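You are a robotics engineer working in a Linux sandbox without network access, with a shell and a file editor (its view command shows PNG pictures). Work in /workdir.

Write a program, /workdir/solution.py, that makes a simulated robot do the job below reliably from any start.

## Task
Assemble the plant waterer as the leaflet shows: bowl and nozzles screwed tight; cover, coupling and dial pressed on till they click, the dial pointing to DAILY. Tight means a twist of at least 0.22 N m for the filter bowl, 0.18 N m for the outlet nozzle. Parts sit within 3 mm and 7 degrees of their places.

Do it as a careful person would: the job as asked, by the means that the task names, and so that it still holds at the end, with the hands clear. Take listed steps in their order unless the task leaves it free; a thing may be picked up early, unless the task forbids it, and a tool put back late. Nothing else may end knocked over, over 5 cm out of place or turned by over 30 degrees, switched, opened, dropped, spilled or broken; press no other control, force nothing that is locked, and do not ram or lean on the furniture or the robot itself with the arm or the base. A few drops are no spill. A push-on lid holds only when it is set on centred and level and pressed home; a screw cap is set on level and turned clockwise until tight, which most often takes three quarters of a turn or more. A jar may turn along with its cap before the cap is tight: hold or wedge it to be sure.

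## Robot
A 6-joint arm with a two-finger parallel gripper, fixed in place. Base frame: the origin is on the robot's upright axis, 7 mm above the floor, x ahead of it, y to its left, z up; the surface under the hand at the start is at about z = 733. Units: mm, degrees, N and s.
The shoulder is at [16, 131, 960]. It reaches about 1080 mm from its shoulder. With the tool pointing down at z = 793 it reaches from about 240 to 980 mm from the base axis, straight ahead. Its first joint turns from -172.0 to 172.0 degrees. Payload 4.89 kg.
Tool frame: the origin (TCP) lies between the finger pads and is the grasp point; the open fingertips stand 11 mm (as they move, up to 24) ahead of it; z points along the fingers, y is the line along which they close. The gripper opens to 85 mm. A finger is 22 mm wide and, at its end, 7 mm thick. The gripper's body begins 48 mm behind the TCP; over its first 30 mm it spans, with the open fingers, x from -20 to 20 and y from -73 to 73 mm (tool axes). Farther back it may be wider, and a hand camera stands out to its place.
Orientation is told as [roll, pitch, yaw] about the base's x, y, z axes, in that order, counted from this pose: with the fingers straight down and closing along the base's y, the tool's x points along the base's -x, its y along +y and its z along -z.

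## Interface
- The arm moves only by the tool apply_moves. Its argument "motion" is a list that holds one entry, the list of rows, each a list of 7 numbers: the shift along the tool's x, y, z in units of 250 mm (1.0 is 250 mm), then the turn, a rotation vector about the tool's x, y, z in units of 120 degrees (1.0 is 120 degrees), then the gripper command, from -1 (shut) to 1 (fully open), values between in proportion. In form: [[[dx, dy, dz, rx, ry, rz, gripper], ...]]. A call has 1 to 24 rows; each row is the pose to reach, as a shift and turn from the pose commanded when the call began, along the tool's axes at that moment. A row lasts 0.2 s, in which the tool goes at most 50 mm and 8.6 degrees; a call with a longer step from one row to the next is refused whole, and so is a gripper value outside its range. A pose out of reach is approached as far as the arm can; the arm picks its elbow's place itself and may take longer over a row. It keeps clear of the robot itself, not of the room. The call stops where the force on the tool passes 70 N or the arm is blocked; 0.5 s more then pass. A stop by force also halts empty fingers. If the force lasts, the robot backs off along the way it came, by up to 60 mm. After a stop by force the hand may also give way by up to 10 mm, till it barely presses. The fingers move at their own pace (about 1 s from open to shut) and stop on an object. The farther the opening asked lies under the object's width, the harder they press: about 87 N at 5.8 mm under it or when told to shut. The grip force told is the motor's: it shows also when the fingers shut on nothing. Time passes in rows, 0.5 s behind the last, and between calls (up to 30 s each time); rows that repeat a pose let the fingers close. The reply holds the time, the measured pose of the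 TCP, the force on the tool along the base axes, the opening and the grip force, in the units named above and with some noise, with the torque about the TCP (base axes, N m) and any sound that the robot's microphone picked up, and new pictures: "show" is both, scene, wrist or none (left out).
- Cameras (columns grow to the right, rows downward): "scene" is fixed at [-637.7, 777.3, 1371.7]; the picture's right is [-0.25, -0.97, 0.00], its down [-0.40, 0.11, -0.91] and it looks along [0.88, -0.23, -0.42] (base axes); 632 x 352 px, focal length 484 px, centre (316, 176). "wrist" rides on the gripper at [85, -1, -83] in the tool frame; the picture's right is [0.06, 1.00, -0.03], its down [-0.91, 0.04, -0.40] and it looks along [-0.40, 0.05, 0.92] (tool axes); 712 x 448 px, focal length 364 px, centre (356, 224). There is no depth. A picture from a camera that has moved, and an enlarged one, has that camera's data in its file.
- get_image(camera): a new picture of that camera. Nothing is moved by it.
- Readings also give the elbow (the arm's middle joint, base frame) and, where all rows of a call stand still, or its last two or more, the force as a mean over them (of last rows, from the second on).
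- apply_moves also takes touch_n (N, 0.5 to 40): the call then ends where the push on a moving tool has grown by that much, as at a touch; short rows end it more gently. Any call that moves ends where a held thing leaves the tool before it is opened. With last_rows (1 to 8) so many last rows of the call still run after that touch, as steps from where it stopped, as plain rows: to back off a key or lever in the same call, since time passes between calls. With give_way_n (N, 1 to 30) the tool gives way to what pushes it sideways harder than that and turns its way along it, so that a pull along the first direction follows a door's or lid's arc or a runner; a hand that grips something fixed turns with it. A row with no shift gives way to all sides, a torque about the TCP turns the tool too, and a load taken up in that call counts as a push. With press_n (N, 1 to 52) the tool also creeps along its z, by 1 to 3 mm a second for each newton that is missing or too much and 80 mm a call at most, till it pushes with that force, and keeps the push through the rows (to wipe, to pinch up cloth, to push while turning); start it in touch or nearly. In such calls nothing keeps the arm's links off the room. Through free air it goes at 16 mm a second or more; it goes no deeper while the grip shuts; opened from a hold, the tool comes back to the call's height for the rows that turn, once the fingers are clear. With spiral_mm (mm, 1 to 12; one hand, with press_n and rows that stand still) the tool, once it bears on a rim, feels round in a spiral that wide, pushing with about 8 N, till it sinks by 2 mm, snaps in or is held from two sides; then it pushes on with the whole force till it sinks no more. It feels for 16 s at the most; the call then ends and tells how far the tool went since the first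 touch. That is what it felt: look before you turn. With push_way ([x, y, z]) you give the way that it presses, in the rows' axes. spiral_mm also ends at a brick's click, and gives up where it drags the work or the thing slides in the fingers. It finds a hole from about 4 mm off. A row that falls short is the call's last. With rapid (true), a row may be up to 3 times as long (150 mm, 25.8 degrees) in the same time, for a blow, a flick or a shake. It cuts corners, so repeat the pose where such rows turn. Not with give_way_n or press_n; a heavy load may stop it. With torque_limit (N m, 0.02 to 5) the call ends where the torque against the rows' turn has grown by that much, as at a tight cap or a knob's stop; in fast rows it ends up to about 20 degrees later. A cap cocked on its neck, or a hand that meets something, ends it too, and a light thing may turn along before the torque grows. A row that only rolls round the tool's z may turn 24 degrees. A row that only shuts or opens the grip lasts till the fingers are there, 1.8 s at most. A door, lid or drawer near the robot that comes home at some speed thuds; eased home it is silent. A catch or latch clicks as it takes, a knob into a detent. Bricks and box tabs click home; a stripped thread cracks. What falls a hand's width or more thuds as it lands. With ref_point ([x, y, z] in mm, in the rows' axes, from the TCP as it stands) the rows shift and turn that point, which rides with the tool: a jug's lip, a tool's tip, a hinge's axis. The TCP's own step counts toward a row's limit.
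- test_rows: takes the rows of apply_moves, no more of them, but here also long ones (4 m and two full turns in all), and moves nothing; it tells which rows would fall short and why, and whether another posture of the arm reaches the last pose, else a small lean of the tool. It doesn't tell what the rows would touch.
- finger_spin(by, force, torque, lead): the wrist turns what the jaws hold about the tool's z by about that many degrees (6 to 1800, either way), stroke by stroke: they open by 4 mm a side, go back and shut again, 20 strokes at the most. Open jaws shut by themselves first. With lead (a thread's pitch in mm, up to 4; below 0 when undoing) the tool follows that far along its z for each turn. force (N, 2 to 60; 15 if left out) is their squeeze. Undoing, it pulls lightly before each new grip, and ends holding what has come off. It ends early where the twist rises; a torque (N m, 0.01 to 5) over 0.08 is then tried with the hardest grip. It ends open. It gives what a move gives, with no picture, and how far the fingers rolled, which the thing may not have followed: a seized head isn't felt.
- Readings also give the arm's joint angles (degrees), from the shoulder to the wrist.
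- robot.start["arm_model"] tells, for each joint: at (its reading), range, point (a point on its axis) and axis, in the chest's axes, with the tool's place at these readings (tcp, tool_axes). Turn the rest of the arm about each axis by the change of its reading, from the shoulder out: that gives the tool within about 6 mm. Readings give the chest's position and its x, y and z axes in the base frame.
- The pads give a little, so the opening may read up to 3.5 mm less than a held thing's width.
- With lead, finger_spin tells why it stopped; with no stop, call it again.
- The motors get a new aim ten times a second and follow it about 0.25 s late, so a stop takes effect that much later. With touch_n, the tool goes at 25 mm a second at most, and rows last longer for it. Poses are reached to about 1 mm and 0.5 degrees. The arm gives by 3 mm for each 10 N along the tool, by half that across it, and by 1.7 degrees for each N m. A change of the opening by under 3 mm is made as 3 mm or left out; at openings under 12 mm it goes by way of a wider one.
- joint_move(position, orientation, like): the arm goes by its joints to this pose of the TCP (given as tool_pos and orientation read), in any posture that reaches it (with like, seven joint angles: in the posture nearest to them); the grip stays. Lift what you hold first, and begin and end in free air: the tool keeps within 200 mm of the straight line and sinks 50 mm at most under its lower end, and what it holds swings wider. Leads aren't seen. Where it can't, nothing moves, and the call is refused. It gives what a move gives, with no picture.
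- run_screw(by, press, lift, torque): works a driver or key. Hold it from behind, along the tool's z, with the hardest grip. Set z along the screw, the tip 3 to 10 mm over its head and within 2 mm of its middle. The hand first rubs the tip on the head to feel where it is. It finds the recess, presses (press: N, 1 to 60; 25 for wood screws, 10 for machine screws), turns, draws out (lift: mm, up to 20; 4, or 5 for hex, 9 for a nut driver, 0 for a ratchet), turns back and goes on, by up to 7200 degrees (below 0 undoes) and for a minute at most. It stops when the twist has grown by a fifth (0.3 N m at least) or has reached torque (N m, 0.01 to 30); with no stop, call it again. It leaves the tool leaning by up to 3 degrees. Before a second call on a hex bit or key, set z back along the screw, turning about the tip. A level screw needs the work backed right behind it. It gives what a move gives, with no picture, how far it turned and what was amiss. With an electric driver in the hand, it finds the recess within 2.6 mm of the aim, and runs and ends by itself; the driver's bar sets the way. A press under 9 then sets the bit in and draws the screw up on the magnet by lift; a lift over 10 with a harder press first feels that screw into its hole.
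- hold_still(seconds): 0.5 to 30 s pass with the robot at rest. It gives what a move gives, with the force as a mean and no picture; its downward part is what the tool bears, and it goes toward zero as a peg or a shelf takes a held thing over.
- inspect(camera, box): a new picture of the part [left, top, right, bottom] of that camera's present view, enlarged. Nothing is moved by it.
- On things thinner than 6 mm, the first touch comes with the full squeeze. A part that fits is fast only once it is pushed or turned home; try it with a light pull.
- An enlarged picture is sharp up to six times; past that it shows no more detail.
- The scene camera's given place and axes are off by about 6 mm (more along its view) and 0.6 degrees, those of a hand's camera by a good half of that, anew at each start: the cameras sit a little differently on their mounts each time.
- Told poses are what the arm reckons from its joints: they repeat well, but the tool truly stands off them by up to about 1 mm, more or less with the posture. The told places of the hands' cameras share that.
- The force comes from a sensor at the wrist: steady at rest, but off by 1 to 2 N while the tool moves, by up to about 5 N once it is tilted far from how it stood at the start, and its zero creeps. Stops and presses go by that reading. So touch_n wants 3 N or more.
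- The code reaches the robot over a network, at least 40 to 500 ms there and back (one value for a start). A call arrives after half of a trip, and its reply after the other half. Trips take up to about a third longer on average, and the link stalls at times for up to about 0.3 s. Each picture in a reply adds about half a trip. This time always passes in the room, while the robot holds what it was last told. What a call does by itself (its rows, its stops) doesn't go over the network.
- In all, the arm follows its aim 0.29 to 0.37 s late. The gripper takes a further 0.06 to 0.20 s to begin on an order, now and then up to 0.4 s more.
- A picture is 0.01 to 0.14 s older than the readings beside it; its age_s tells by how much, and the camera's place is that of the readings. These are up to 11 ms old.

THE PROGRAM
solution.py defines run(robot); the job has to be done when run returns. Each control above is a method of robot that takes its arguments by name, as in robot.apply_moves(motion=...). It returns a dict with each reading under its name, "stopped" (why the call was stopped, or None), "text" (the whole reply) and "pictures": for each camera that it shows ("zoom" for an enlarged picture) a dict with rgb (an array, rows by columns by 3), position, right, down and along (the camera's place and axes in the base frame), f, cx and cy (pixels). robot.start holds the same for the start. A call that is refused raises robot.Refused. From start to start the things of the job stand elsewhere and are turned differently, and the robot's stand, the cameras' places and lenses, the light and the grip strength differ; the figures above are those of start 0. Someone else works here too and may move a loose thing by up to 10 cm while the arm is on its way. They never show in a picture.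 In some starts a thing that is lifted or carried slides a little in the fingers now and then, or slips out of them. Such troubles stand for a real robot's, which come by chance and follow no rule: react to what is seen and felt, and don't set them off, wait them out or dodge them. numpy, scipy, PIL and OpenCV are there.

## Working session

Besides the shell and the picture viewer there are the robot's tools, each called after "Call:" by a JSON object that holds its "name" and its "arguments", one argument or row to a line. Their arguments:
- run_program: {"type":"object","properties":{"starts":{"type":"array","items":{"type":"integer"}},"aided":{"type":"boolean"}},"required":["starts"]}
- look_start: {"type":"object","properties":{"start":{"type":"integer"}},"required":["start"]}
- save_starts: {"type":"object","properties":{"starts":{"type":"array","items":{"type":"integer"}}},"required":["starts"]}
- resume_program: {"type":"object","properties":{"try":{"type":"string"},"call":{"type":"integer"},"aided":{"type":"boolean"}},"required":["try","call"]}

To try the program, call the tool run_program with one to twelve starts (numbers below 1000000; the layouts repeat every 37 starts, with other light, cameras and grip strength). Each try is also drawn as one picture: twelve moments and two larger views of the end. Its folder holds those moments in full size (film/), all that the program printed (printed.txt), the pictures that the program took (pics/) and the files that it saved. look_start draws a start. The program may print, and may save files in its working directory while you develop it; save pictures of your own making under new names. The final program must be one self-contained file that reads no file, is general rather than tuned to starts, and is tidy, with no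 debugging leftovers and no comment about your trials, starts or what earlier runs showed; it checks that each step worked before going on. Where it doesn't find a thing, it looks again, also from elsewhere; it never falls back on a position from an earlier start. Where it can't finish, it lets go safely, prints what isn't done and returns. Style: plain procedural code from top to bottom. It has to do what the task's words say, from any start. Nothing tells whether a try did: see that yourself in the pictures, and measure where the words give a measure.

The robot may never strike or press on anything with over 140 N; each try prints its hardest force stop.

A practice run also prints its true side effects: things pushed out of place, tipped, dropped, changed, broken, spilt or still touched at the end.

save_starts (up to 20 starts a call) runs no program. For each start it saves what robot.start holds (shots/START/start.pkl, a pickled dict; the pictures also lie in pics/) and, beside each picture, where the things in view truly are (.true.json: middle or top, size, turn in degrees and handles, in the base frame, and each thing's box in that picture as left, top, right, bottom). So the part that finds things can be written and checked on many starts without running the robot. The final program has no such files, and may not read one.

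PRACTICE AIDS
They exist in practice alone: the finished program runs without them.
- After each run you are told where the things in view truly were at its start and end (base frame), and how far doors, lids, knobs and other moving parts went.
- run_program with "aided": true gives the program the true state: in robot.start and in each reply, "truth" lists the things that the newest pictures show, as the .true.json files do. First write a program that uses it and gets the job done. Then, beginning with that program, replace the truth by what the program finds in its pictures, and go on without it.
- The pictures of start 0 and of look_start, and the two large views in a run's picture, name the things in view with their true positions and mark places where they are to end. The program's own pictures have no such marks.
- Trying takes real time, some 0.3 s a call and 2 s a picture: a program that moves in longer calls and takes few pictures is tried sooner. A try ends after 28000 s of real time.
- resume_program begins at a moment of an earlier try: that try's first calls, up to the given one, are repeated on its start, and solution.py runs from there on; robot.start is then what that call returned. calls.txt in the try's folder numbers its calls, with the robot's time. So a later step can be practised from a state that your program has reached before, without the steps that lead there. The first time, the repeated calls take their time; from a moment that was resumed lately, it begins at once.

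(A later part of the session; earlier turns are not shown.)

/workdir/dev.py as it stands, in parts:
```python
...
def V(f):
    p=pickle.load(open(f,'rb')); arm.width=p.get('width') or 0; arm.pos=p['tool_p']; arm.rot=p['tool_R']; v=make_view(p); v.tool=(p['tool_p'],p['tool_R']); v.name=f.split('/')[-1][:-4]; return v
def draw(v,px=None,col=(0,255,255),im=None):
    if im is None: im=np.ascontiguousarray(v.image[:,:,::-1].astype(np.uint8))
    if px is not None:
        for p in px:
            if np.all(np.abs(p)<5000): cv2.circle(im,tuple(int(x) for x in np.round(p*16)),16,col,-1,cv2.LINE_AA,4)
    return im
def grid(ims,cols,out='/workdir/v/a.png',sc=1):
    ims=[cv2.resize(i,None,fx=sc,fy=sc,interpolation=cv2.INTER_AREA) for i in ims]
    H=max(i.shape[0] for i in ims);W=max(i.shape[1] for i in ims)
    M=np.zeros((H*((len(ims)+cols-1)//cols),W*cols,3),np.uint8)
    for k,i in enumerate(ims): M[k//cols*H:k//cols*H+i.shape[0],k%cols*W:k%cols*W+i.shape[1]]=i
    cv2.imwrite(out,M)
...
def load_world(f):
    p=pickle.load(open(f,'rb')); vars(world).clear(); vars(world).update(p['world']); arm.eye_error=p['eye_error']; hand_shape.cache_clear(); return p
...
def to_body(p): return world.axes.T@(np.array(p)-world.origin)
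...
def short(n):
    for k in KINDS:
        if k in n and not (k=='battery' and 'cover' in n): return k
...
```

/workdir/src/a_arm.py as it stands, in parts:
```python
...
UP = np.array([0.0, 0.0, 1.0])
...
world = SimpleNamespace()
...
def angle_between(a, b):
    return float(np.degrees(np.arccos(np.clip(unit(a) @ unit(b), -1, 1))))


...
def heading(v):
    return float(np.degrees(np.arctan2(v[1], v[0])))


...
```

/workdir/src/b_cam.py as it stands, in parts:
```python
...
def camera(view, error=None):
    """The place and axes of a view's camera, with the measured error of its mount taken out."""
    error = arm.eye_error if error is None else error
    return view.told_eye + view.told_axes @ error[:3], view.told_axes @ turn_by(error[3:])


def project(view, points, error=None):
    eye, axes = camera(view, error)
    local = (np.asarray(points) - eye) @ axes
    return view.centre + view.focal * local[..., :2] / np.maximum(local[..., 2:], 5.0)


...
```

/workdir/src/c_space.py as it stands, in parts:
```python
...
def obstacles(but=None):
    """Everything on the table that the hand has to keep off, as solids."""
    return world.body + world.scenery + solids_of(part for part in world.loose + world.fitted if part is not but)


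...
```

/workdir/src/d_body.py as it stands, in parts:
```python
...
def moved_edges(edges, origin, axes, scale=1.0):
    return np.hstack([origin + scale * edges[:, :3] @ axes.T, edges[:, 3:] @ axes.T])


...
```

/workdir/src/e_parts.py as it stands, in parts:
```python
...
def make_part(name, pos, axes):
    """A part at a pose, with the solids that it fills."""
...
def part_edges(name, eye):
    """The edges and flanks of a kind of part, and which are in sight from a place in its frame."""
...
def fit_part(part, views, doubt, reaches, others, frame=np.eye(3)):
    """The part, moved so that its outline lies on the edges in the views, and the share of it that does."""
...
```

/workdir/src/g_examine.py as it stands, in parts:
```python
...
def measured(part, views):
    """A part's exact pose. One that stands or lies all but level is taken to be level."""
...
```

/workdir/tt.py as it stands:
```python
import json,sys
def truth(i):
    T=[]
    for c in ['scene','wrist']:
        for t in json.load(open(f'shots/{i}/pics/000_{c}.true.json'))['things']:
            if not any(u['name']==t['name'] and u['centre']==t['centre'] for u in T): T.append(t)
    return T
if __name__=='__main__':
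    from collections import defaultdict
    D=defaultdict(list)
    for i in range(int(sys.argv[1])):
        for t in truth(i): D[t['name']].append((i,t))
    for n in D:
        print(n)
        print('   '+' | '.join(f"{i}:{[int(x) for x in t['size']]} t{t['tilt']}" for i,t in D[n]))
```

```bash
cd /workdir && cat src/j_fit.py src/x_log.py src/x5.py mk.sh res.py sv.py dev.py
```

```text
# ---------------------------------------------------------------- fitting the parts

def leaflet_steps():
    """The parts in the leaflet's order. x, z: the foot's place on the body; depth: how far it slides in there."""
    def step(name, x, z, depth, joint="set", twist=0.0, axes=np.eye(3)):
        return SimpleNamespace(name=name, pos=on_body(x, 0, z), axes=world.axes @ axes, depth=depth * world.scale,
                               joint=joint, twist=twist)

    return [step("seal", FILTER_X, 38, 24, "lay"), step("screen", FILTER_X, 49, 12),
            step("bowl", FILTER_X, 42, 57, "screw", 0.22),
            step("battery", BATTERY_HOLES[0], 33.5, 37),
            step("battery", BATTERY_HOLES[1], 84, 37, axes=turn((0, 1, 0), 180)),
            step("cover", 0, 55, 29, "click"),
            *(step(colour + " dripper", x, 40, 12) for colour, x in zip(DRIPPER_COLOURS, OUTLETS)),
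            *(step("nozzle", x, 40, 21, "screw", 0.18) for x in OUTLETS),
            step("dial", DIAL_X, 40, 10, "click", axes=turn(UP, -90)),
            step("coupling", INLET_X, 43, 22, "click")]


def from_above(name, upright, lean, free):
    """The grasps that lean no more than this and leave so much of a standing part's lower end free."""
    height = KINDS[name].height * world.scale
    if upright:
        return [grasp for grasp in grasps_of(name) if grasp.lean <= lean and grasp.lowest > free]
    return [grasp for grasp in grasps_of(name) if 180 - grasp.lean <= lean and height - grasp.highest > free]


def final_grasp(part, step):
    grasps = from_above(part.name, step.axes[2, 2] > 0, 60 * (step.joint == "set"), part.kind.free * world.scale)
    pos = step.pos + UP * (step.depth + 3) * (step.joint == "lay")
    places = [(pos, step.axes)] if part.name == "dial" else turned_places(part.name, pos, step.axes)
    return best_grasp(part, grasps, places)


def standing_grasp(part):
    return best_grasp(part, from_above(part.name, True, 60, 1.5), turned_places(part.name, free_spot(part), world.axes))


def laying_grasp(part, top_first):
    """A grasp to lay a part on a free spot, with its top or its foot toward the robot."""
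    spot = free_spot(part)
    lying = resting(part.name, spot, turn(UP, heading(spot - arm.root) + 180 * top_first) @ turn((0, 1, 0), 90))
    return best_grasp(part, grasps_of(part.name), turned_places(part.name, lying.pos, lying.axes))


def look(part):
    views=[]
    for pose in two_viewpoints(part):
        travel(*pose); views.append(close_view(part))
    seen,share=measured(part,views)
    log('  seat',(seen.centre-part.centre)@world.axes/world.scale,round(angle_between(seen.axes[:,2],part.axes[:,2]),1),f'sh{share:.2f}')
    return seen


def put_on(step, place):
    place=(step.pos,place[1])
    pos, rot = pose_for(place)
    travel(pos + (step.depth + 22) * UP, rot)
    check_load()
    feel_by(-16 * UP, step=4)
    settle(pos, rot, arm.load.pos)
    if step.joint=='lay':
        feel_by(-5*UP); set_opening(26*world.scale); take_view(step.pos+20*UP,70); log('  w',arm.width,arm.grip); pos=pos+UP*17
    r=move(at_height(arm.pos,pos[2]-6), step=1.2, touch_n=4)
    take_view(step.pos+20*UP,80)
    log('  put',world.settled,'->',held_pose()[0]-place[0],arm.force,bool(r['stopped']),sound(r))
    if step.joint=='click':
        for f in (15,30,52):
            r=send([(arm.pos,arm.rot)]*8,press_n=f)
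            log('  press',f,arm.pos-pos,arm.force,r['stopped'],sound(r))
        check_load()
        r=send([(arm.pos,arm.rot)]*8,press_n=2)
        log('  relax',arm.pos-pos,arm.force,r['stopped'],sound(r))
    if step.joint=='screw':
        for k in range(3):
            r=take_reading(arm.robot.finger_spin(by=720,force=20,torque=step.twist*1.4,lead=2.0))
            log('  spin',arm.pos-pos,arm.force,arm.width,extra(r))
            if 'twist' in extra(r) or 'torque' in extra(r): break
    part=make_part(step.name,*place)
    let_go(15 if step.joint=='lay' else 4)
    seen=look(part)
    if step.joint=='lay':
        for yaw in (45,135):
            rot=hand_down(heading(world.axes[:,0])+yaw); w=42*world.scale; pos=step.pos+UP*(tip_length(w)+1.5)
            set_opening(w+18); travel(pos+30*UP,rot); settle(pos,rot,UP*22); t=feel_by(UP*(pos-arm.pos)[2],step=2.5); set_opening(w+.5); take_view(step.pos,70); log('  centre',t,arm.width-w); set_opening(w+8); move(arm.pos+30*UP)
        seen=look(part)
    world.fitted.append(seen)


def do_step(step):
    parts=[part for part in world.loose if part.name==step.name]
    part=max(parts,key=lambda part: part.axes[:,2]@step.axes[:,2])
    for _ in range(3):
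        part=examine(part)
        plan=final_grasp(part,step)
        if plan:
            pick(part,plan[0]); check_load(); put_on(step,plan[1]); return
        plan=standing_grasp(part) or laying_grasp(part,True)
        if not plan: raise Setback('no grasp')
        pick(part,plan[0]); check_load(); part=set_down(plan[1])


def run(robot):
    set_up_arm(robot)
    world.loose, world.fitted, world.scenery, world.surveys = [], [], [], 0
    measure_body()
    world.steps = leaflet_steps()
    survey()
    work()


def work():
    log(len(world.loose),round(world.scale,3))
    while world.steps:
        try:
            do_step(world.steps[0])
        except Setback as s:
            log('SETBACK',s)
            if arm.load: break
        world.steps.pop(0)

import pickle, time
np.set_printoptions(precision=1,suppress=True,linewidth=170,floatmode='fixed',sign=' ')
_tv=take_view
_n=[0]
def take_view(point=None,span=None):
    v=_tv(point,span); _n[0]+=1; v.name=f'v{_n[0]:03}'
    d=dict(rgb=v.image.astype(np.uint8),f=v.focal,cx=v.centre[0]+.5,cy=v.centre[1]+.5,position=v.told_eye,right=v.told_axes[:,0],down=v.told_axes[:,1],along=v.told_axes[:,2],tool_p=arm.pos,tool_R=arm.rot,width=arm.width,
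       world=dict(vars(world)),load=arm.load,eye_error=arm.eye_error,point=point,span=span,call=_c[0],arm={k:x for k,x in vars(arm).items() if k!='robot'})
    pickle.dump(d,open(v.name+'.pkl','wb')); return v
def log(*a):
    with open('log.txt','a') as f: print(f'{_n[0]}c{_c[0]}',*[str(x).replace('  ',' ').replace('[ ','[') if isinstance(x,np.ndarray) else x for x in a],file=f)
def extra(r):
    return ' | '.join(l for l in r['text'].split('\n') if l.split(':')[0] not in ('t','tool_pos','orientation','contact_force','torque','gripper_width','grip_force','joint angles','elbow','chest position','chest axes',"joints allow a turn about the tool's z of"))
def sound(r): return ' '.join(l for l in r['text'].split('\n') if 'sound' in l or 'click' in l or 'heard' in l)
_c=[0]
class _Proxy:
    def __init__(s,r): s.r=r; s.start=r.start; s.Refused=r.Refused
    def __getattr__(s,n):
        f=getattr(s.r,n)
        def g(**k):
            _c[0]+=1; r=f(**k)
            with open('trace.txt','a') as o: print(_c[0],n,{a:b for a,b in k.items() if a not in('motion','camera','box')} or '',len(k['motion'][0]) if 'motion' in k else '',*([r['tool_pos'],r['orientation'],r['contact_force'],r['torque'],r['gripper_width'],r['grip_force'],extra(r)] if 'tool_pos' in r else []),file=o)
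            return r
        return g
_run=run
def run(robot):
    t=time.time(); _run(_Proxy(robot)); log('END wall',round(time.time()-t),'cpu',round(time.process_time()))
def restore(robot):
    import base64,zlib
    d=pickle.loads(zlib.decompress(base64.b64decode(_STATE))); vars(world).update(d['world']); vars(arm).update(d['arm']); arm.robot=robot; _c[0]=d['call']; _n[0]=d['n']
    take_reading(robot.hold_still(seconds=0.5))
def _run(robot):
    restore(robot); n=len(world.steps); world.steps=leaflet_steps()[-n:]
    world.loose=[make_part(p.name,p.pos,p.axes) for p in world.loose]
    work()
cd /workdir; cat src/[a-w]_*.py src/x_log.py "$@" > solution.py; python -c "import solution"
# res.py rundir view [file with _run]  -> builds solution.py for resume_program
import sys,pickle,base64,zlib,os
from types import SimpleNamespace
p=pickle.load(open(f'runs/{sys.argv[1]}/v{int(sys.argv[2]):03}.pkl','rb'))
d=dict(world=p['world'],arm=p['arm'],call=p.get('call',0),n=int(sys.argv[2]))
open('/tmp/state.py','w').write('\n_STATE='+repr(base64.b64encode(zlib.compress(pickle.dumps(d))))+'\n')
os.system('sh mk.sh /tmp/state.py '+' '.join(sys.argv[3:])); print('call',d['call'])
# sv.py run cols scale n...
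exec(open('dev.py').read())
r=glob.glob(f'runs/{sys.argv[1]}*')[0] if not sys.argv[1][-1]=='/' else 'runs/'+sys.argv[1]; ims=[]
for n in sys.argv[4:]:
    f=f'{r}/v{int(n):03}.pkl'; p=pickle.load(open(f,'rb')); vars(arm).update(p['arm']); load_world(f); v=V(f); im=draw(v)
    if arm.load: im=show_part(v,make_part(arm.load.name,*held_pose()),im)
    cv2.putText(im,n,(5,30),0,1,(0,255,255),2); ims.append(im)
grid(ims,int(sys.argv[2]),sc=float(sys.argv[3]))
import pickle,glob,sys,time,json,re
import numpy as np
np.set_printoptions(precision=2,suppress=True,linewidth=170)
for f in sorted(glob.glob('/workdir/src/[a-w]_*.py')): exec(compile(open(f).read(),f,'exec'))
def boot(i): set_up_arm(SimpleNamespace(start=pickle.load(open(f'/workdir/shots/{i}/start.pkl','rb'))))
def V(f):
    p=pickle.load(open(f,'rb')); arm.width=p.get('width') or 0; arm.pos=p['tool_p']; arm.rot=p['tool_R']; v=make_view(p); v.tool=(p['tool_p'],p['tool_R']); v.name=f.split('/')[-1][:-4]; return v
def draw(v,px=None,col=(0,255,255),im=None):
    if im is None: im=np.ascontiguousarray(v.image[:,:,::-1].astype(np.uint8))
    if px is not None:
        for p in px:
            if np.all(np.abs(p)<5000): cv2.circle(im,tuple(int(x) for x in np.round(p*16)),16,col,-1,cv2.LINE_AA,4)
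    return im
def grid(ims,cols,out='/workdir/v/a.png',sc=1):
    ims=[cv2.resize(i,None,fx=sc,fy=sc,interpolation=cv2.INTER_AREA) for i in ims]
    H=max(i.shape[0] for i in ims);W=max(i.shape[1] for i in ims)
    M=np.zeros((H*((len(ims)+cols-1)//cols),W*cols,3),np.uint8)
    for k,i in enumerate(ims): M[k//cols*H:k//cols*H+i.shape[0],k%cols*W:k%cols*W+i.shape[1]]=i
    cv2.imwrite(out,M)
from tt import truth
def load_world(f):
    p=pickle.load(open(f,'rb')); vars(world).clear(); vars(world).update(p['world']); arm.eye_error=p['eye_error']; hand_shape.cache_clear(); return p
def survey_views(i):
    boot(i); fs=sorted(glob.glob(f'/workdir/runs/007_start{i}/v*.pkl'))[-6:]
    load_world(fs[-1]); place_body(world.origin,heading(world.axes[:,0]),world.scale); return [V(f) for f in fs]
def to_body(p): return world.axes.T@(np.array(p)-world.origin)
NAMES={'filter seal':'seal','filter screen':'screen','filter bowl':'bowl','timer battery':'battery','battery cover':'cover','outlet nozzle':'nozzle'}
def short(n):
    for k in KINDS:
        if k in n and not (k=='battery' and 'cover' in n): return k
def axes_for(z,yaw=0): return swing(UP,z)@turn(UP,yaw)
def true_parts(T):
    out=[]
    for t in T:
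        n=short(t['name'])
        if not n: continue
        c=np.array(t['centre'],float); h=KINDS[n].height*world.scale/2
        zs=[UP] if t['tilt']<20 else [-UP] if t['tilt']>160 else [level(t['yaw']),-level(t['yaw'])]
        out.append([make_part(n,c-h*z,axes_for(z,t['yaw'])) for z in zs])
    return out
def show_part(v,p,im=None,col=(0,255,255)):
    eye=camera(v)[0]; e,s=part_edges(p.name,p.axes.T@(eye-p.pos)/world.scale)
    return draw(v,project(v,moved_edges(e,p.pos,p.axes,world.scale)[s,:3]),col,im)
def crop(v,im,p,r=45,size=260):
    c=project(v,p.centre); z=v.focal/((p.centre-camera(v)[0])@v.told_axes[:,2]); k=size/(2*r*z)
    return cv2.warpAffine(im,np.array([[k,0,size/2-k*c[0]],[0,k,size/2-k*c[1]]]),(size,size),flags=cv2.INTER_AREA)
def log(*a): print(*a)
```

```bash
cd /workdir && ls runs/ | tr '\n' ' '; head -50 runs/013_start0/log.txt; python sv.py 013_start0/ 3 0.62 39 40 41 42 43 44 45 46 47
```

```text
002_start1 003_start0 004_start0 005_start0 005_start1 005_start10 005_start11 005_start2 005_start3 005_start4 005_start5 005_start6 005_start7 005_start8 005_start9 006_start3 007_start0 007_start1 007_start10 007_start11 007_start2 007_start3 007_start4 007_start5 007_start6 007_start7 007_start8 007_start9 008_start0 009_start0 010_start0 011_start0 012_start0 013_start0 32c1 17 0.977
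36c9 examine seal m0.86 sh0.84 [0.1 -0.1 -0.6] z 17.7 tilt 0
37c13 pick lean0 hold4 low1.0 play15 c11.6+1.6+0.0 roll-0 pre [0.6 0.4 -0.0] sh0.95
37c15   grip w-0.7 f51 err [0.3 0.1 -0.0] F [-0.9 -0.6 -0.1]  (0, 0.1)
38c17   load [-0.6 -0.0 -0.3] [0.0 1.0 -0.0] sh0.34 w-0.7 f50
39c20   load [-0.1 0.0 0.0] [-0.0 3.2 0.0] sh0.37 w-0.7 f52
40c25   w 25.6 0.2
41c27   put (1, 0.2) -> [1.2  0.4 16.4] [-0.4 -0.8 0.0] True 
43c35   seat [-0.6 0.2 -0.2] 9.0 sh0.49
44c45   centre False 0.5552267013204002
45c58   centre False 0.9552267013203988
47c66   seat [-0.9 -0.2 7.6] 7.6 sh0.65
51c74 examine screen m0.62 sh0.86 [1.6 -0.3 -1.2] z -1.2 tilt 0
52c78 pick lean0 hold24 low20.4 play4 c1.7+0.0+0.0 roll-0 pre [0.1 0.1 -0.0] sh0.92
52c84   grip w-0.8 f51 err [0.2 -0.4 -0.2] F [-0.3 0.0 -0.2]  (4, 0.3)
53c86   load [-1.1 -0.1 0.9] [-0.2 -0.3 -0.0] sh0.89 w-0.8 f51
54c89   load [-1.7 0.1 -1.0] [0.0 -0.3 0.0] sh0.85 w-0.8 f50
55c98   put (5, 0.7) -> [0.3 0.2 -1.3] [0.1 0.0 -0.3] True 
57c106   seat [-0.3 0.2 1.4] 0.0 sh0.85
61c114 examine bowl m0.85 sh0.79 [0.2 -0.0 0.1] z 0.1 tilt 90
62c119 pick lean50 hold24 low22.1 play4 c3.0+0.0+0.0 roll0 pre [-0.0 0.3 0.0] sh0.66
62c127   grip w-0.2 f73 err [0.4 -0.1 0.3] F [1.0 1.5 0.4]  (5, 0.6)
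63c129   load [-0.7 -0.2 1.0] [0.0 -1.7 -0.4] sh0.90 w-0.2 f73
64c132   load [-1.0 0.1 1.3] [-0.0 -1.4 0.1] sh0.94 w-0.2 f73
64c134   down True [0.8 -0.0 0.2]
68c145 examine bowl m0.74 sh0.69 [-0.1 0.2 0.8] z 0.9 tilt 0
69c149 pick lean0 hold24 low36.1 play4 c1.7+0.0+0.0 roll0 pre [0.1 0.1 -0.0] sh0.77
69c157   grip w-0.6 f51 err [0.3 0.0 -0.0] F [-0.2 -1.3 -0.3]  (5, 0.7)
70c159   load [-0.4 -0.1 0.5] [0.1 -0.3 0.0] sh0.62 w-0.6 f51
71c162   load [0.1 -0.1 -0.5] [-0.2 -1.1 -0.1] sh0.65 w-0.6 f51
72c171   put (5, 0.3) -> [0.6  0.3 14.1] [-0.1 -0.7 -0.8] True 
72c172   spin [-0.4 2.6 20.6] [-0.4 -1.0 -0.4] 59.6 mean force: [-0.51, -1.01, -0.31] | fingers rolled: 720.0 | strokes: 5
72c173   spin [0.0  4.5 22.4] [-0.7 -1.1 -0.4] 58.9 mean force: [-0.65, -0.97, -0.44] | fingers rolled: 720.0 | strokes: 5
72c174   spin [0.2 -0.2 24.2] [-1.1 -0.3 -0.7] 58.9 mean force: [-0.98, -0.4, -0.83] | fingers rolled: 720.0 | strokes: 5
74c182   seat [-0.0 -0.2 6.6] 0.0 sh0.72
78c190 examine battery m0.80 sh0.88 [0.8 -0.5 0.0] z 0.0 tilt 0
79c195 pick lean0 hold8 low39.7 play4 c5.3+0.0+0.0 roll-0 pre [0.3 0.3 -0.0] sh0.84
79c199   grip w-0.1 f52 err [-0.0 -0.1 0.5] F [-0.6 -0.6 -0.3]  (2, 0.2)
80c201   load [-0.9 -0.1 0.6] [0.0 -0.6 0.0] sh0.87 w-0.1 f51
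81c204   load [-1.1 -0.1 0.9] [0.0 -0.6 0.0] sh0.86 w-0.1 f52
82c209   put (1, 0.2) -> [0.6 0.0 4.4] [-0.9 -0.9 -0.7] True 
84c217   seat [-0.4 0.4 3.6] 0.0 sh0.89
88c225 examine battery m0.78 sh1.00 [0.0 -0.7 -1.2] z 4.7 tilt 180
89c229 pick lean180 hold10 low9.6 play4 c4.6+0.0+0.0 roll0 pre [0.2 0.3 -0.0] sh1.00
89c232   grip w-0.1 f52 err [0.4 0.2 0.0] F [-0.4 -0.8 -1.0]  (1, 0.3)
90c234   load [-1.0 -0.1 0.4] [0.0 -0.4 0.0] sh0.93 w-0.1 f52
91c238   load [-0.6 -0.4 0.5] [0.1 -0.4 0.0] sh0.67 w-0.1 f53
92c242   put (0, 0.1) -> [0.1 -0.3 3.3] [-0.5 -1.0 0.0] True 
94c250   seat [0.2 -0.7 3.3] 0.0 sh0.91
98c258 examine cover m0.90 sh0.98 [-0.1 -0.5 -0.4] z -0.4 tilt 0
```

View /workdir/v/a.png

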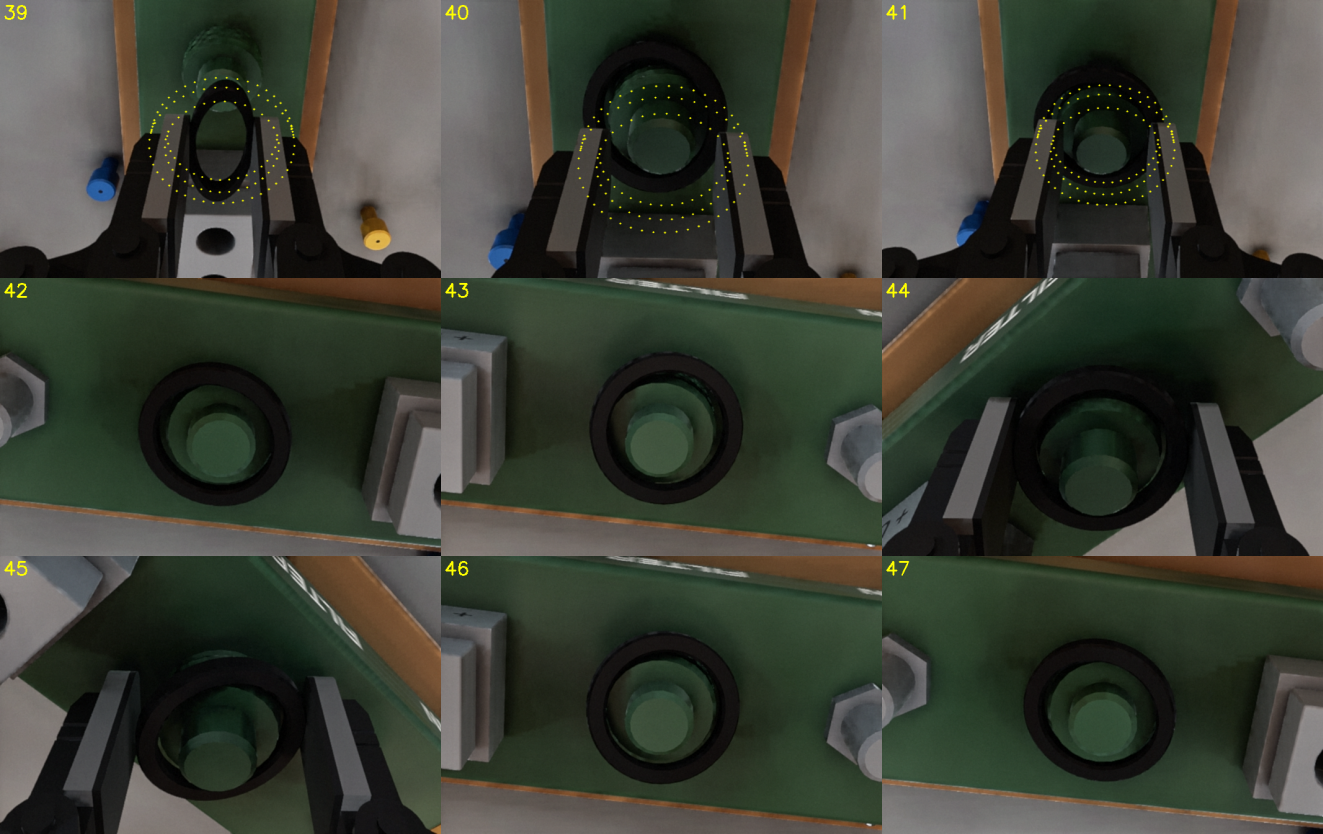

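```bash
cd /workdir && cat > sb.py <<'E'
# sb.py run cols size n...  : brightened centre crops
exec(open('dev.py').read())
r='runs/'+sys.argv[1]; ims=[]; S=int(sys.argv[3])
for n in sys.argv[4:]:
    p=pickle.load(open(f'{r}/v{int(n):03}.pkl','rb')); im=p['rgb'][:,:,::-1].astype(np.float32)
    h,w=im.shape[:2]; im=im[:,(w-h)//2:(w+h)//2]
    im=np.clip(255*(im/160)**0.55,0,255).astype(np.uint8); im=cv2.resize(im,(S,S),interpolation=cv2.INTER_CUBIC)
    cv2.putText(im,n,(5,25),0,.8,(0,255,255),2); ims.append(im)
grid(ims,int(sys.argv[2]))
E
python sb.py 013_start0 3 440 39 40 43 44 45 57; grep -n "seal" runs/013_start0/*.txt | grep -v log.txt | head; ls runs/013_start0 | grep -v pkl
```

```text
calls.txt
film
film.png
log.txt
pics
printed.txt
solution.py
trace.txt
```

View /workdir/v/a.png

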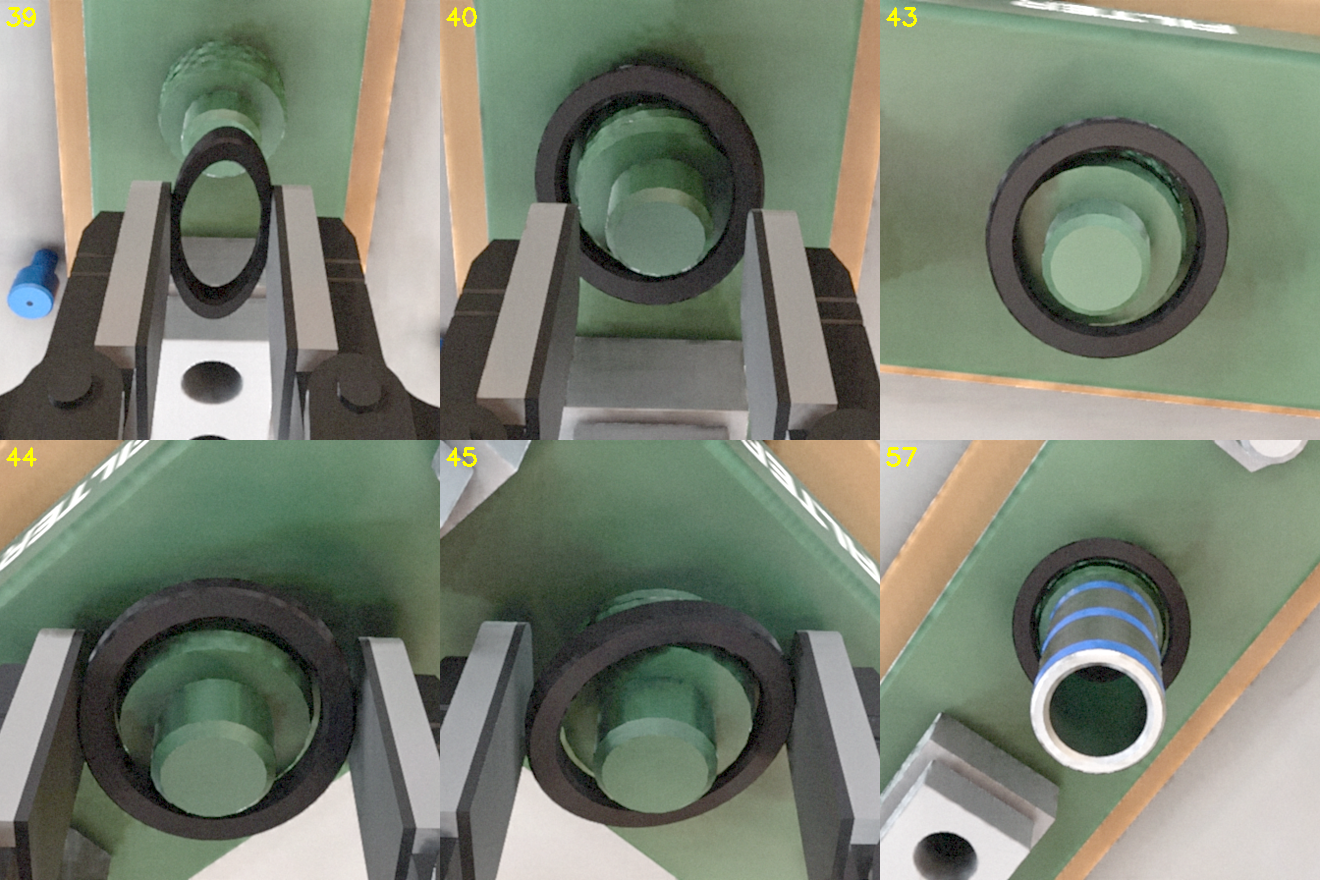

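```bash
cd /workdir && head -3 runs/013_start0/calls.txt; sed -n 73,112p runs/013_start0/calls.txt | cut -c1-100; wc -l runs/013_start0/calls.txt; sed -n 18,30p runs/013_start0/trace.txt | cut -c1-260; sed -n 165,176p runs/013_start0/trace.txt | cut -c1-300
```

```text
1 2.4 s apply_moves
2 2.5 s get_image
3 4.3 s apply_moves
73 138.2 s apply_moves
74 139.7 s apply_moves
75 139.8 s inspect
76 141.0 s hold_still
77 142.6 s apply_moves
78 144.1 s apply_moves
79 144.2 s get_image
80 144.4 s inspect
81 150.0 s apply_moves
82 151.7 s apply_moves
83 151.8 s get_image
84 152.0 s inspect
85 154.0 s apply_moves
86 159.6 s apply_moves
87 161.1 s apply_moves
88 161.2 s inspect
89 166.2 s apply_moves
90 168.3 s apply_moves
91 170.6 s apply_moves
92 170.7 s inspect
93 172.2 s apply_moves
94 175.7 s apply_moves
95 175.8 s inspect
96 177.8 s apply_moves
97 179.5 s apply_moves
98 181.6 s apply_moves
99 183.1 s apply_moves
100 183.2 s inspect
101 185.9 s apply_moves
102 186.0 s inspect
103 187.8 s apply_moves
104 190.1 s apply_moves
105 191.5 s apply_moves
106 195.0 s apply_moves
107 195.1 s inspect
108 200.7 s apply_moves
109 202.2 s apply_moves
110 202.3 s inspect
111 203.9 s apply_moves
112 206.5 s apply_moves
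902 runs/013_start0/calls.txt
18 apply_moves  3 [411.6, 617.4, 842.2] [0.1, -0.3, 40.7] [0.1, -1.0, -0.4] [0.14, 0.01, -0.02] 18.8 50.1 mean force: [-0.11, -0.99, -0.21]
19 apply_moves  14 [489.7, 497.8, 841.7] [-0.3, 0.1, -45.2] [-0.5, -0.4, -0.4] [0.04, -0.07, -0.01] 18.8 52.0 mean force: [-0.5, -0.56, -0.34]
20 inspect  
21 apply_moves {'touch_n': 4.0} 6 [489.5, 497.7, 825.7] [-0.3, 0.1, -45.2] [-0.1, -0.5, 0.0] [0.07, -0.01, 0.02] 18.8 53.0 mean force: [-0.2, -0.37, -0.07]
22 apply_moves  5 [489.4, 497.8, 825.9] [-0.3, 0.1, -45.2] [-0.2, -0.4, -0.3] [0.03, -0.02, 0.0] 18.8 52.5 
23 apply_moves {'touch_n': 4.0} 7 [489.7, 497.9, 820.8] [-0.3, 0.1, -45.2] [-0.3, -0.5, -0.3] [0.07, -0.04, 0.01] 18.8 51.8 mean force: [-0.26, -0.51, -0.09]
24 apply_moves  3 [489.7, 497.9, 820.8] [-0.3, 0.1, -45.2] [-0.5, -0.9, -0.2] [0.12, -0.06, 0.01] 25.6 0.2 mean force: [-0.25, -0.52, -0.15]
25 inspect  
26 apply_moves {'touch_n': 4} 14 [490.4, 498.1, 812.7] [-0.3, 0.1, -45.2] [-0.4, -0.8, 0.0] [0.1, -0.06, 0.0] 25.6 0.0 stopped in row 10: the force on the tool changed by as much as was asked; the commanded pose now lies on the row's line, as far along as the 
27 inspect  
28 apply_moves  3 [489.7, 498.3, 812.5] [-0.3, 0.1, -45.2] [-0.4, -0.3, 0.3] [0.04, -0.06, 0.0] 49.6 0.0 mean force: [-0.3, -0.42, 0.31]
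29 apply_moves  8 [489.5, 498.3, 858.0] [-0.3, 0.1, -45.2] [0.0, -0.7, -1.1] [0.11, 0.01, -0.02] 49.6 0.1 mean force: [-0.05, -0.64, -0.92]
30 apply_moves  3 [489.6, 498.1, 879.8] [-0.3, 0.1, -45.2] [-0.5, -0.8, -0.9] [0.13, -0.07, -0.02] 49.6 0.1 mean force: [-0.7, -0.77, -0.61]
165 apply_moves  5 [488.5, 497.6, 894.5] [-0.2, 0.3, 134.6] [-0.6, -0.4, -1.4] [0.03, -0.08, -0.01] 40.4 50.6 
166 apply_moves  5 [489.2, 497.7, 893.8] [-0.2, 0.3, 134.6] [0.0, -0.4, -1.8] [0.03, 0.0, 0.03] 40.4 50.8 
167 apply_moves  5 [489.0, 496.9, 894.3] [-0.2, 0.3, 134.6] [-0.5, -0.4, -1.3] [0.04, -0.08, 0.0] 40.4 50.7 
168 apply_moves  5 [489.1, 497.6, 893.8] [-0.2, 0.3, 134.6] [-0.8, -0.6, -1.6] [0.05, -0.11, 0.01] 40.4 50.8 
169 apply_moves {'touch_n': 4} 24 [488.9, 497.4, 867.8] [-0.2, 0.3, 134.6] [-0.9, -0.5, -0.6] [0.06, -0.11, 0.03] 40.4 51.0 mean force: [-1.03, -0.4, -0.74]
170 apply_moves {'touch_n': 4} 24 [489.6, 497.7, 847.3] [-0.2, 0.3, 134.6] [-0.1, -0.7, -0.8] [0.12, -0.1, 0.02] 40.4 50.8 stopped in row 21: the force on the tool changed by as much as was asked; the commanded pose now lies on the row's line, as far along as the tool got
171 inspect  
172 finger_spin {'by': 720, 'force': 20, 'torque': 0.308, 'lead': 2.0}  [489.0, 499.9, 853.8] [-0.3, 0.0, -45.5] [-0.4, -1.0, -0.4] [0.13, -0.07, -0.01] 59.6 0.1 mean force: [-0.51, -1.01, -0.31] | fingers rolled: 720.0 | strokes: 5
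173 finger_spin {'by': 720, 'force': 20, 'torque': 0.308, 'lead': 2.0}  [489.4, 501.8, 855.6] [0.2, 0.4, -45.6] [-0.7, -1.1, -0.4] [0.13, -0.11, 0.01] 58.9 0.0 mean force: [-0.65, -0.97, -0.44] | fingers rolled: 720.0 | strokes: 5
174 finger_spin {'by': 720, 'force': 20, 'torque': 0.308, 'lead': 2.0}  [489.6, 497.1, 857.4] [0.2, 0.5, -45.4] [-1.1, -0.3, -0.7] [0.01, -0.16, 0.01] 58.9 0.1 mean force: [-0.98, -0.4, -0.83] | fingers rolled: 720.0 | strokes: 5
175 apply_moves  3 [489.6, 497.1, 857.4] [0.2, 0.5, -45.4] [-1.0, -0.3, -0.8] [0.01, -0.16, 0.0] 62.8 0.1 mean force: [-0.84, -0.37, -0.77]
176 apply_moves  8 [489.0, 496.9, 902.2] [0.2, 0.5, -45.4] [-0.9, -0.4, -1.2] [0.04, -0.12, -0.01] 62.8 0.0 mean force: [-0.89, -0.4, -1.16]
```

```bash
cd /workdir && nproc; for i in 0 1 2 3 4 5 11; do d=runs/007_start$i; echo $d $(stat -c %y $d/v001.pkl | cut -c12-19) $(stat -c %y $(ls $d/v*.pkl | tail -1) | cut -c12-19) $(stat -c %y $d/film.png | cut -c12-19) $(tail -1 $d/printed.txt | cut -c1-80); done; tail -3 runs/013_start0/log.txt; tail -1 runs/013_start0/calls.txt; sed -n 51,200p runs/013_start0/log.txt | cut -c1-150 | grep -v "examine\|pick \|grip "
```

```text
2
runs/007_start0 02:47:51 02:48:32 00:00:00 18 18 18 18 18 18
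runs/007_start1 02:48:06 02:48:58 00:00:00 18 18 18 18 18 18
runs/007_start2 02:48:13 02:48:56 00:00:00 18 18 18 18 18 18
runs/007_start3 02:47:45 02:48:22 00:00:00 18 18 18 18 18 25
runs/007_start4 02:47:45 02:48:28 00:00:00 18 18 18 18 18 18
runs/007_start5 02:48:32 02:49:21 00:00:00 18 18 18 25 18 18
runs/007_start11 02:48:40 02:49:30 00:00:00 18 18 18 18 18 18
247c819   relax [-0.5 0.2 -0.2] [-2.4 -3.9 2.6] None 
249c827   seat [0.2 -0.1 -0.0] 0.0 sh0.68
249c827 END wall 1512 cpu 47
902 2257.9 s inspect
100c272   load [-0.3 -0.1 0.2] [-0.1 -1.3 -0.2] sh0.99 w-0.2 f66
101c276   load [-0.2 0.1 -0.1] [-0.0 -1.4 -0.1] sh0.96 w-0.2 f65
102c280   put (0, 0.0) -> [0.4 -0.0 2.0] [-0.8 -1.5 0.1] True 
102c281   press 15 [0.2 -0.6 0.6] [-1.3 -4.9 14.8] None heard: snap
102c282   press 30 [0.2 -0.5 0.6] [-5.8 -8.7 31.0] None 
102c283   press 52 [0.2 -0.5 0.6] [-10.5 -11.3 52.5] None 
103c284   load [-0.1 -0.1 -0.2] [-0.0 -1.4 -0.1] sh0.99 w-0.2 f66
103c285   relax [0.2 -0.5 0.6] [0.2 -4.6 2.2] None 
105c294   seat [0.2 -0.2 0.1] 0.0 sh0.72
111c313   load [-1.0 0.0 -1.0] [-0.0 0.9 0.0] sh0.68 w-0.3 f53
112c316   load [-1.5 -0.3 -1.0] [-0.0 -3.4 0.1] sh0.82 w-0.3 f54
113c319   put (0, 0.2) -> [-0.1 0.1 -1.5] [-0.8 -1.1 -0.8] True 
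115c328   seat [-0.4 -0.0 -0.8] 0.0 sh0.96
121c351   load [-0.7 -0.1 -0.6] [0.0 -3.5 0.0] sh0.80 w-0.3 f53
122c354   load [-1.6 -0.2 0.8] [0.0 -2.8 0.0] sh0.88 w-0.3 f53
123c359   put (2, 0.3) -> [0.5 0.2 -0.9] [-1.4 -1.3 -1.0] True 
125c367   seat [0.0 0.2 -0.8] 0.0 sh0.96
131c383   load [-0.7 -0.1 -0.1] [-0.0 -3.3 -0.0] sh0.76 w-0.3 f53
132c386   load [-0.5 -0.2 0.4] [-0.0 -2.5 -0.0] sh0.83 w-0.3 f54
133c390   put (1, 0.2) -> [0.4 -0.1 -1.0] [-0.9 -1.0 0.1] True 
135c398   seat [-0.2 0.3 -0.8] 0.0 sh1.00
141c415   load [-0.9 0.0 1.1] [0.0 -2.7 0.0] sh0.78 w-0.3 f57
142c419   load [-0.4 -0.1 0.9] [0.0 -2.4 0.0] sh0.80 w-0.3 f56
143c426   put (4, 0.4) -> [0.5 0.1 -0.3] [-0.9 -1.1 -0.8] True 
145c434   seat [-0.3 0.3 -1.0] 0.0 sh1.00
151c451   load [0.9 -0.2 -1.2] [0.0 0.1 0.3] sh0.83 w0.4 f84
152c455   load [0.9 -0.4 -1.1] [-0.0 1.1 -0.3] sh0.85 w0.4 f84
152c457   down True [-0.9 0.1 -0.6]
158c481   load [-0.3 -0.1 1.0] [0.0 -0.6 0.0] sh0.92 w-0.0 f66
159c484   load [0.0 -0.2 0.5] [-0.0 -1.4 -0.0] sh0.93 w-0.0 f66
160c493   put (5, 0.7) -> [0.2  0.2 10.8] [-0.9 -2.0 -0.6] True 
160c494   spin [0.9 -0.2 6.2] [-1.3 -0.6 -1.2] 37.2 mean force: [-1.29, -0.6, -1.0] | fingers rolled: 720.0 | strokes: 5
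160c495   spin [0.1 0.1 4.5] [-1.1 -0.6 -1.0] 37.2 mean force: [-1.07, -1.01, -1.13] | fingers rolled: 566.0 | strokes: 5 | stopped: the twist at the 
162c503   seat [0.2 0.1 2.1] 0.0 sh0.86
168c521   load [0.4 -0.1 -0.2] [-0.0 0.5 -2.0] sh0.81 w0.4 f83
169c525   load [1.0 -0.3 -0.4] [-0.0 1.0 -0.2] sh0.82 w0.4 f82
169c527   down True [-0.1 0.4 -0.1]
175c546   load [-1.0 0.1 0.5] [-0.0 -0.8 -0.0] sh0.90 w0.4 f83
176c549   load [-0.7 -0.1 -0.0] [-0.1 -1.6 -0.0] sh0.94 w0.4 f83
177c552   put (0, 0.2) -> [0.4 -0.4 8.5] [-0.4 -1.3 -0.7] True 
177c553   spin [0.9 -0.7 4.8] [-0.6 -0.2 -0.8] 37.6 mean force: [-0.47, -0.43, -0.94] | fingers rolled: 720.0 | strokes: 5
177c554   spin [0.6 -0.6 2.6] [-0.7 -0.7 -0.6] 37.6 mean force: [-0.79, -0.79, -0.73] | fingers rolled: 396.0 | strokes: 5 | stopped: the twist at the
179c562   seat [-0.1 -0.0 1.8] 0.0 sh0.82
185c578   load [-0.2 0.0 0.1] [-0.0 1.0 -0.3] sh0.74 w0.4 f83
186c581   load [-0.6 -0.2 0.1] [-0.0 0.8 -0.2] sh0.73 w0.4 f84
186c583   down True [-0.4 -0.4 0.6]
192c603   load [0.9 0.0 -0.3] [-0.0 0.6 -1.6] sh0.83 w-0.0 f67
193c606   load [0.9 -0.3 -0.1] [-0.0 1.4 -0.7] sh0.83 w-0.0 f67
193c608   down True [0.7 -0.2 0.3]
199c629   load [-0.7 0.2 0.0] [0.1 -0.6 0.0] sh0.89 w0.4 f84
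200c632   load [-0.4 -0.0 0.6] [0.1 -0.4 0.0] sh0.91 w0.4 f83
201c641   put (5, 0.6) -> [0.2 -0.2 8.0] [-0.7 -1.6 0.1] True 
201c642   spin [-0.2 0.3 4.6] [-0.6 -1.0 -1.0] 37.6 mean force: [-0.6, -1.03, -1.02] | fingers rolled: 720.0 | strokes: 6
201c643   spin [-0.0 0.6 2.7] [0.1 -1.3 -0.7] 37.6 mean force: [-0.03, -1.07, -0.53] | fingers rolled: 396.0 | strokes: 5 | stopped: the twist at the 
203c651   seat [0.0 -0.1 1.9] 0.0 sh0.85
209c667   load [0.7 -0.0 -0.8] [0.0 0.2 0.3] sh0.90 w0.4 f83
210c671   load [0.4 -0.5 -0.5] [0.0 0.9 0.0] sh0.86 w0.4 f83
210c673   down True [0.5 -0.7 0.4]
216c696   load [-0.5 -0.4 0.6] [-0.0 -0.3 -0.0] sh0.91 w-0.0 f66
217c699   load [-0.6 -0.1 0.2] [0.0 -0.3 0.0] sh0.91 w-0.0 f65
218c708   put (5, 0.7) -> [0.1 -0.2 7.7] [-0.6 -0.9 -0.2] True 
218c709   spin [-0.6 0.1 4.3] [-1.2 -0.9 -0.6] 37.6 mean force: [-1.11, -0.73, -0.61] | fingers rolled: 720.0 | strokes: 6
218c710   spin [-0.2 -0.3 1.7] [-0.4 -0.7 -0.4] 37.6 mean force: [-0.51, -0.6, -0.5] | fingers rolled: 406.0 | strokes: 5 | stopped: the twist at the 
220c718   seat [0.1 -0.3 1.6] 0.0 sh0.86
226c735   load [1.3 -0.4 0.1] [0.0 3.0 -0.0] sh0.82 w0.4 f83
227c740   load [0.6 -0.2 -0.3] [-0.0 3.7 0.0] sh0.81 w-0.3 f77
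228c744   put (1, 0.3) -> [0.1 0.1 3.7] [-0.6 -0.6 0.5] True 
228c745   press 15 [0.4 0.2 2.9] [-4.1 -2.2 15.3] None 
228c746   press 30 [0.1 -0.1 1.7] [-7.9 -5.4 30.0] None heard: snap
228c747   press 52 [-0.0 -0.1 1.7] [-12.6 -8.0 52.0] None 
229c748   load [0.7 -0.2 -0.4] [-0.0 2.0 0.0] sh0.81 w-0.3 f78
229c749   relax [-0.0 -0.1 1.8] [-0.8 -1.3 1.7] None 
231c758   seat [0.2 -0.1 2.3] 0.0 sh0.79
237c777   load [0.1 -0.2 -0.8] [-0.0 -0.4 -0.2] sh0.73 w0.4 f83
238c781   load [0.1 -0.1 -0.4] [0.0 -0.3 0.3] sh0.68 w0.4 f83
238c783   down True [-0.0 0.3 -0.2]
244c802   load [0.4 0.1 -0.1] [0.0 -1.2 0.0] sh0.75 w0.1 f66
245c805   load [0.6 -0.2 -0.6] [-0.0 -0.9 -0.0] sh0.75 w0.1 f66
246c814   put (5, 1.0) -> [-0.4 0.6 18.5] [-1.1 -1.0 -0.3] True 
246c815   press 15 [0.1 0.5 0.8] [-4.8 -4.3 15.3] None 
246c816   press 30 [-0.5 0.2 -0.2] [-7.6 -9.3 29.0] None heard: snap
246c817   press 52 [-0.5 0.2 -0.2] [-12.3 -13.8 53.3] None 
247c818   load [0.6 -0.1 -0.3] [-0.1 -0.2 -0.0] sh0.72 w-0.3 f66
247c819   relax [-0.5 0.2 -0.2] [-2.4 -3.9 2.6] None 
249c827   seat [0.2 -0.1 -0.0] 0.0 sh0.68
249c827 END wall 1512 cpu 47
```

```bash
cd /workdir && python sb.py 013_start0 3 440 222 224 227 228 230 231; python - <<'E'
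exec(open('/workdir/dev.py').read())
p=load_world('/workdir/runs/013_start0/v240.pkl')
d=[x for x in world.fitted if x.name=='dial'][0]
print(heading(world.axes[:,0]),heading(d.axes[:,0])-heading(world.axes[:,0]))
p=load_world('/workdir/runs/013_start0/v225.pkl')
d=[x for x in world.loose if x.name=='dial'][0]
print('start arrow',heading(d.axes[:,0]),[t for t in truth(0) if 'dial' in t['name']])
E
```

```text
-45.178785380413174 -102.78716072637464
start arrow 8.897578937134263 [{'name': 'timer dial', 'centre': [842.0, 54.0, 742.0], 'size': [29.0, 29.0, 18.0], 'yaw': 101.0, 'tilt': 0, 'foot_top_z': [733.0, 751.0], 'box': [406, 141, 414, 149]}]
```

View /workdir/v/a.png

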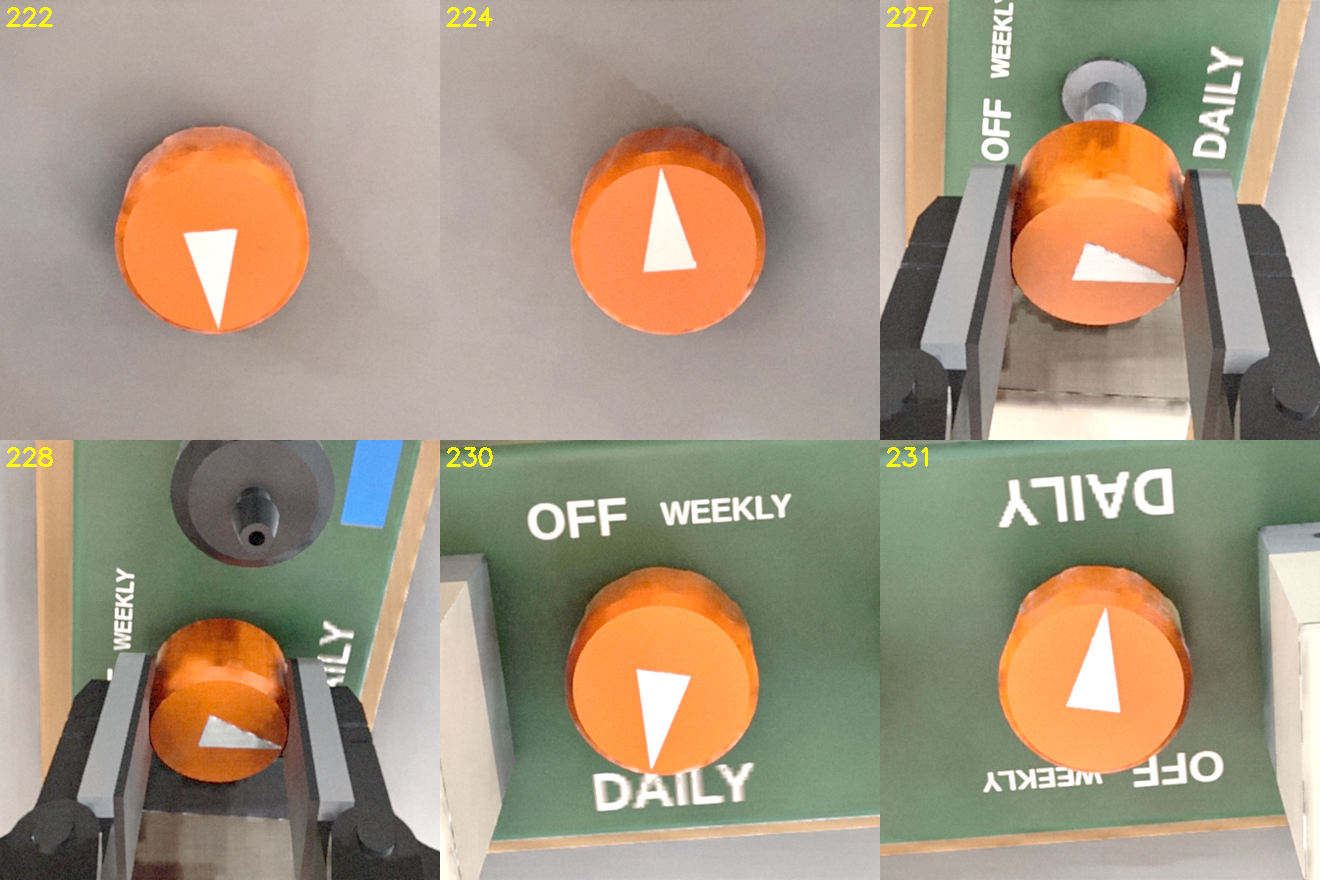

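```bash
cd /workdir && cat > t_dim.py <<'E'
exec(open('dev.py').read())
# t_dim.py run name  view pairs: overlay of the fitted model, brightened
def over(run,name,ns,after):
    vs=[]
    for n in ns:
        f=f'runs/{run}/v{n:03}.pkl'; p=pickle.load(open(f,'rb')); vars(arm).update(p['arm']); vs.append(V(f)); pt=p['point']
    load_world(f'runs/{run}/v{after:03}.pkl')
    part=min([x for x in world.loose+world.fitted if x.name==name],key=lambda x:np.linalg.norm(x.centre-pt))
    world.loose=[x for x in world.loose if x is not part]; world.fitted=[x for x in world.fitted if x is not part]
    part=make_part(name,part.pos,part.axes)
    raw,s0=fit_part(part,vs,(3,3,2,8,8,8),(3,2,1.2,.7),obstacles())
    q,s=measured(part,vs); print(name,ns,'share',round(s0,2),round(s,2),'rawtilt',round(angle_between(raw.axes[:,2],UP),1),'foot',to_body(q.pos)/world.scale)
    out=[]
    for v in vs:
        im=np.clip(255*(v.image[:,:,::-1]/200)**0.6,0,255).astype(np.uint8); k=S/(2*R*v.focal/((q.centre-camera(v)[0])@v.told_axes[:,2])); c=project(v,q.centre)
        im=cv2.warpAffine(im,np.array([[k,0,S/2-k*c[0]],[0,k,S/2-k*c[1]]]),(S,S),flags=cv2.INTER_CUBIC)
        e,m=part_edges(name,q.axes.T@(camera(v)[0]-q.pos)/world.scale)
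        out.append(draw(v,(project(v,moved_edges(e,q.pos,q.axes,world.scale)[m,:3])-c)*k+S/2,(0,0,0) if name!='nozzle' else (0,255,255),im))
    return out
S=440
if __name__=='__main__':
    R=20; a=over('013_start0','dial',(222,224),225)+over('013_start0','dial',(230,231),232)[:1]
    R=14; a+=over('013_start0','red dripper',(117,119),120)+over('013_start0','red dripper',(124,125),126)[:1]
    grid(a,3)
E
python t_dim.py; python - <<'E'
exec(open('/workdir/dev.py').read())
cal=pickle.load(open('/workdir/cal.pkl','rb'))
import collections
D=collections.defaultdict(list)
for i in range(12):
    for t in truth(i):
        if short(t['name']): D[t['name']].append(np.sort(t['size'])/cal[i][4])
for k,v in D.items(): print(k,np.mean(v,axis=0),len(v))
E
```

```text
dial (222, 224) share 0.68 0.68 rawtilt 5.4 foot [502.25 -63.51   2.2 ]
dial (230, 231) share 0.62 0.62 rawtilt 3.2 foot [57.81 -0.05 42.09]
red dripper (117, 119) share 0.92 0.95 rawtilt 0.9 foot [-174.71  184.01   -0.8 ]
red dripper (124, 125) share 0.94 0.96 rawtilt 0.4 foot [162.03   0.23  39.15]
filter seal [ 5.26 42.03 42.03] 12
filter screen [24.87 24.87 49.99] 12
timer battery [14.01 14.01 50.52] 24
blue dripper [15.06 15.06 21.1 ] 12
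red dripper [15.06 15.06 21.1 ] 12
yellow dripper [15.06 15.06 21.1 ] 12
white dripper [15.06 15.06 21.1 ] 12
filter bowl [42.03 42.03 68.03] 12
battery cover [36.95 36.95 61.2 ] 12
timer dial [18.2  29.93 29.93] 11
hose coupling [29.95 29.95 49.99] 12
outlet nozzle [25.92 25.92 38.  ] 48
```

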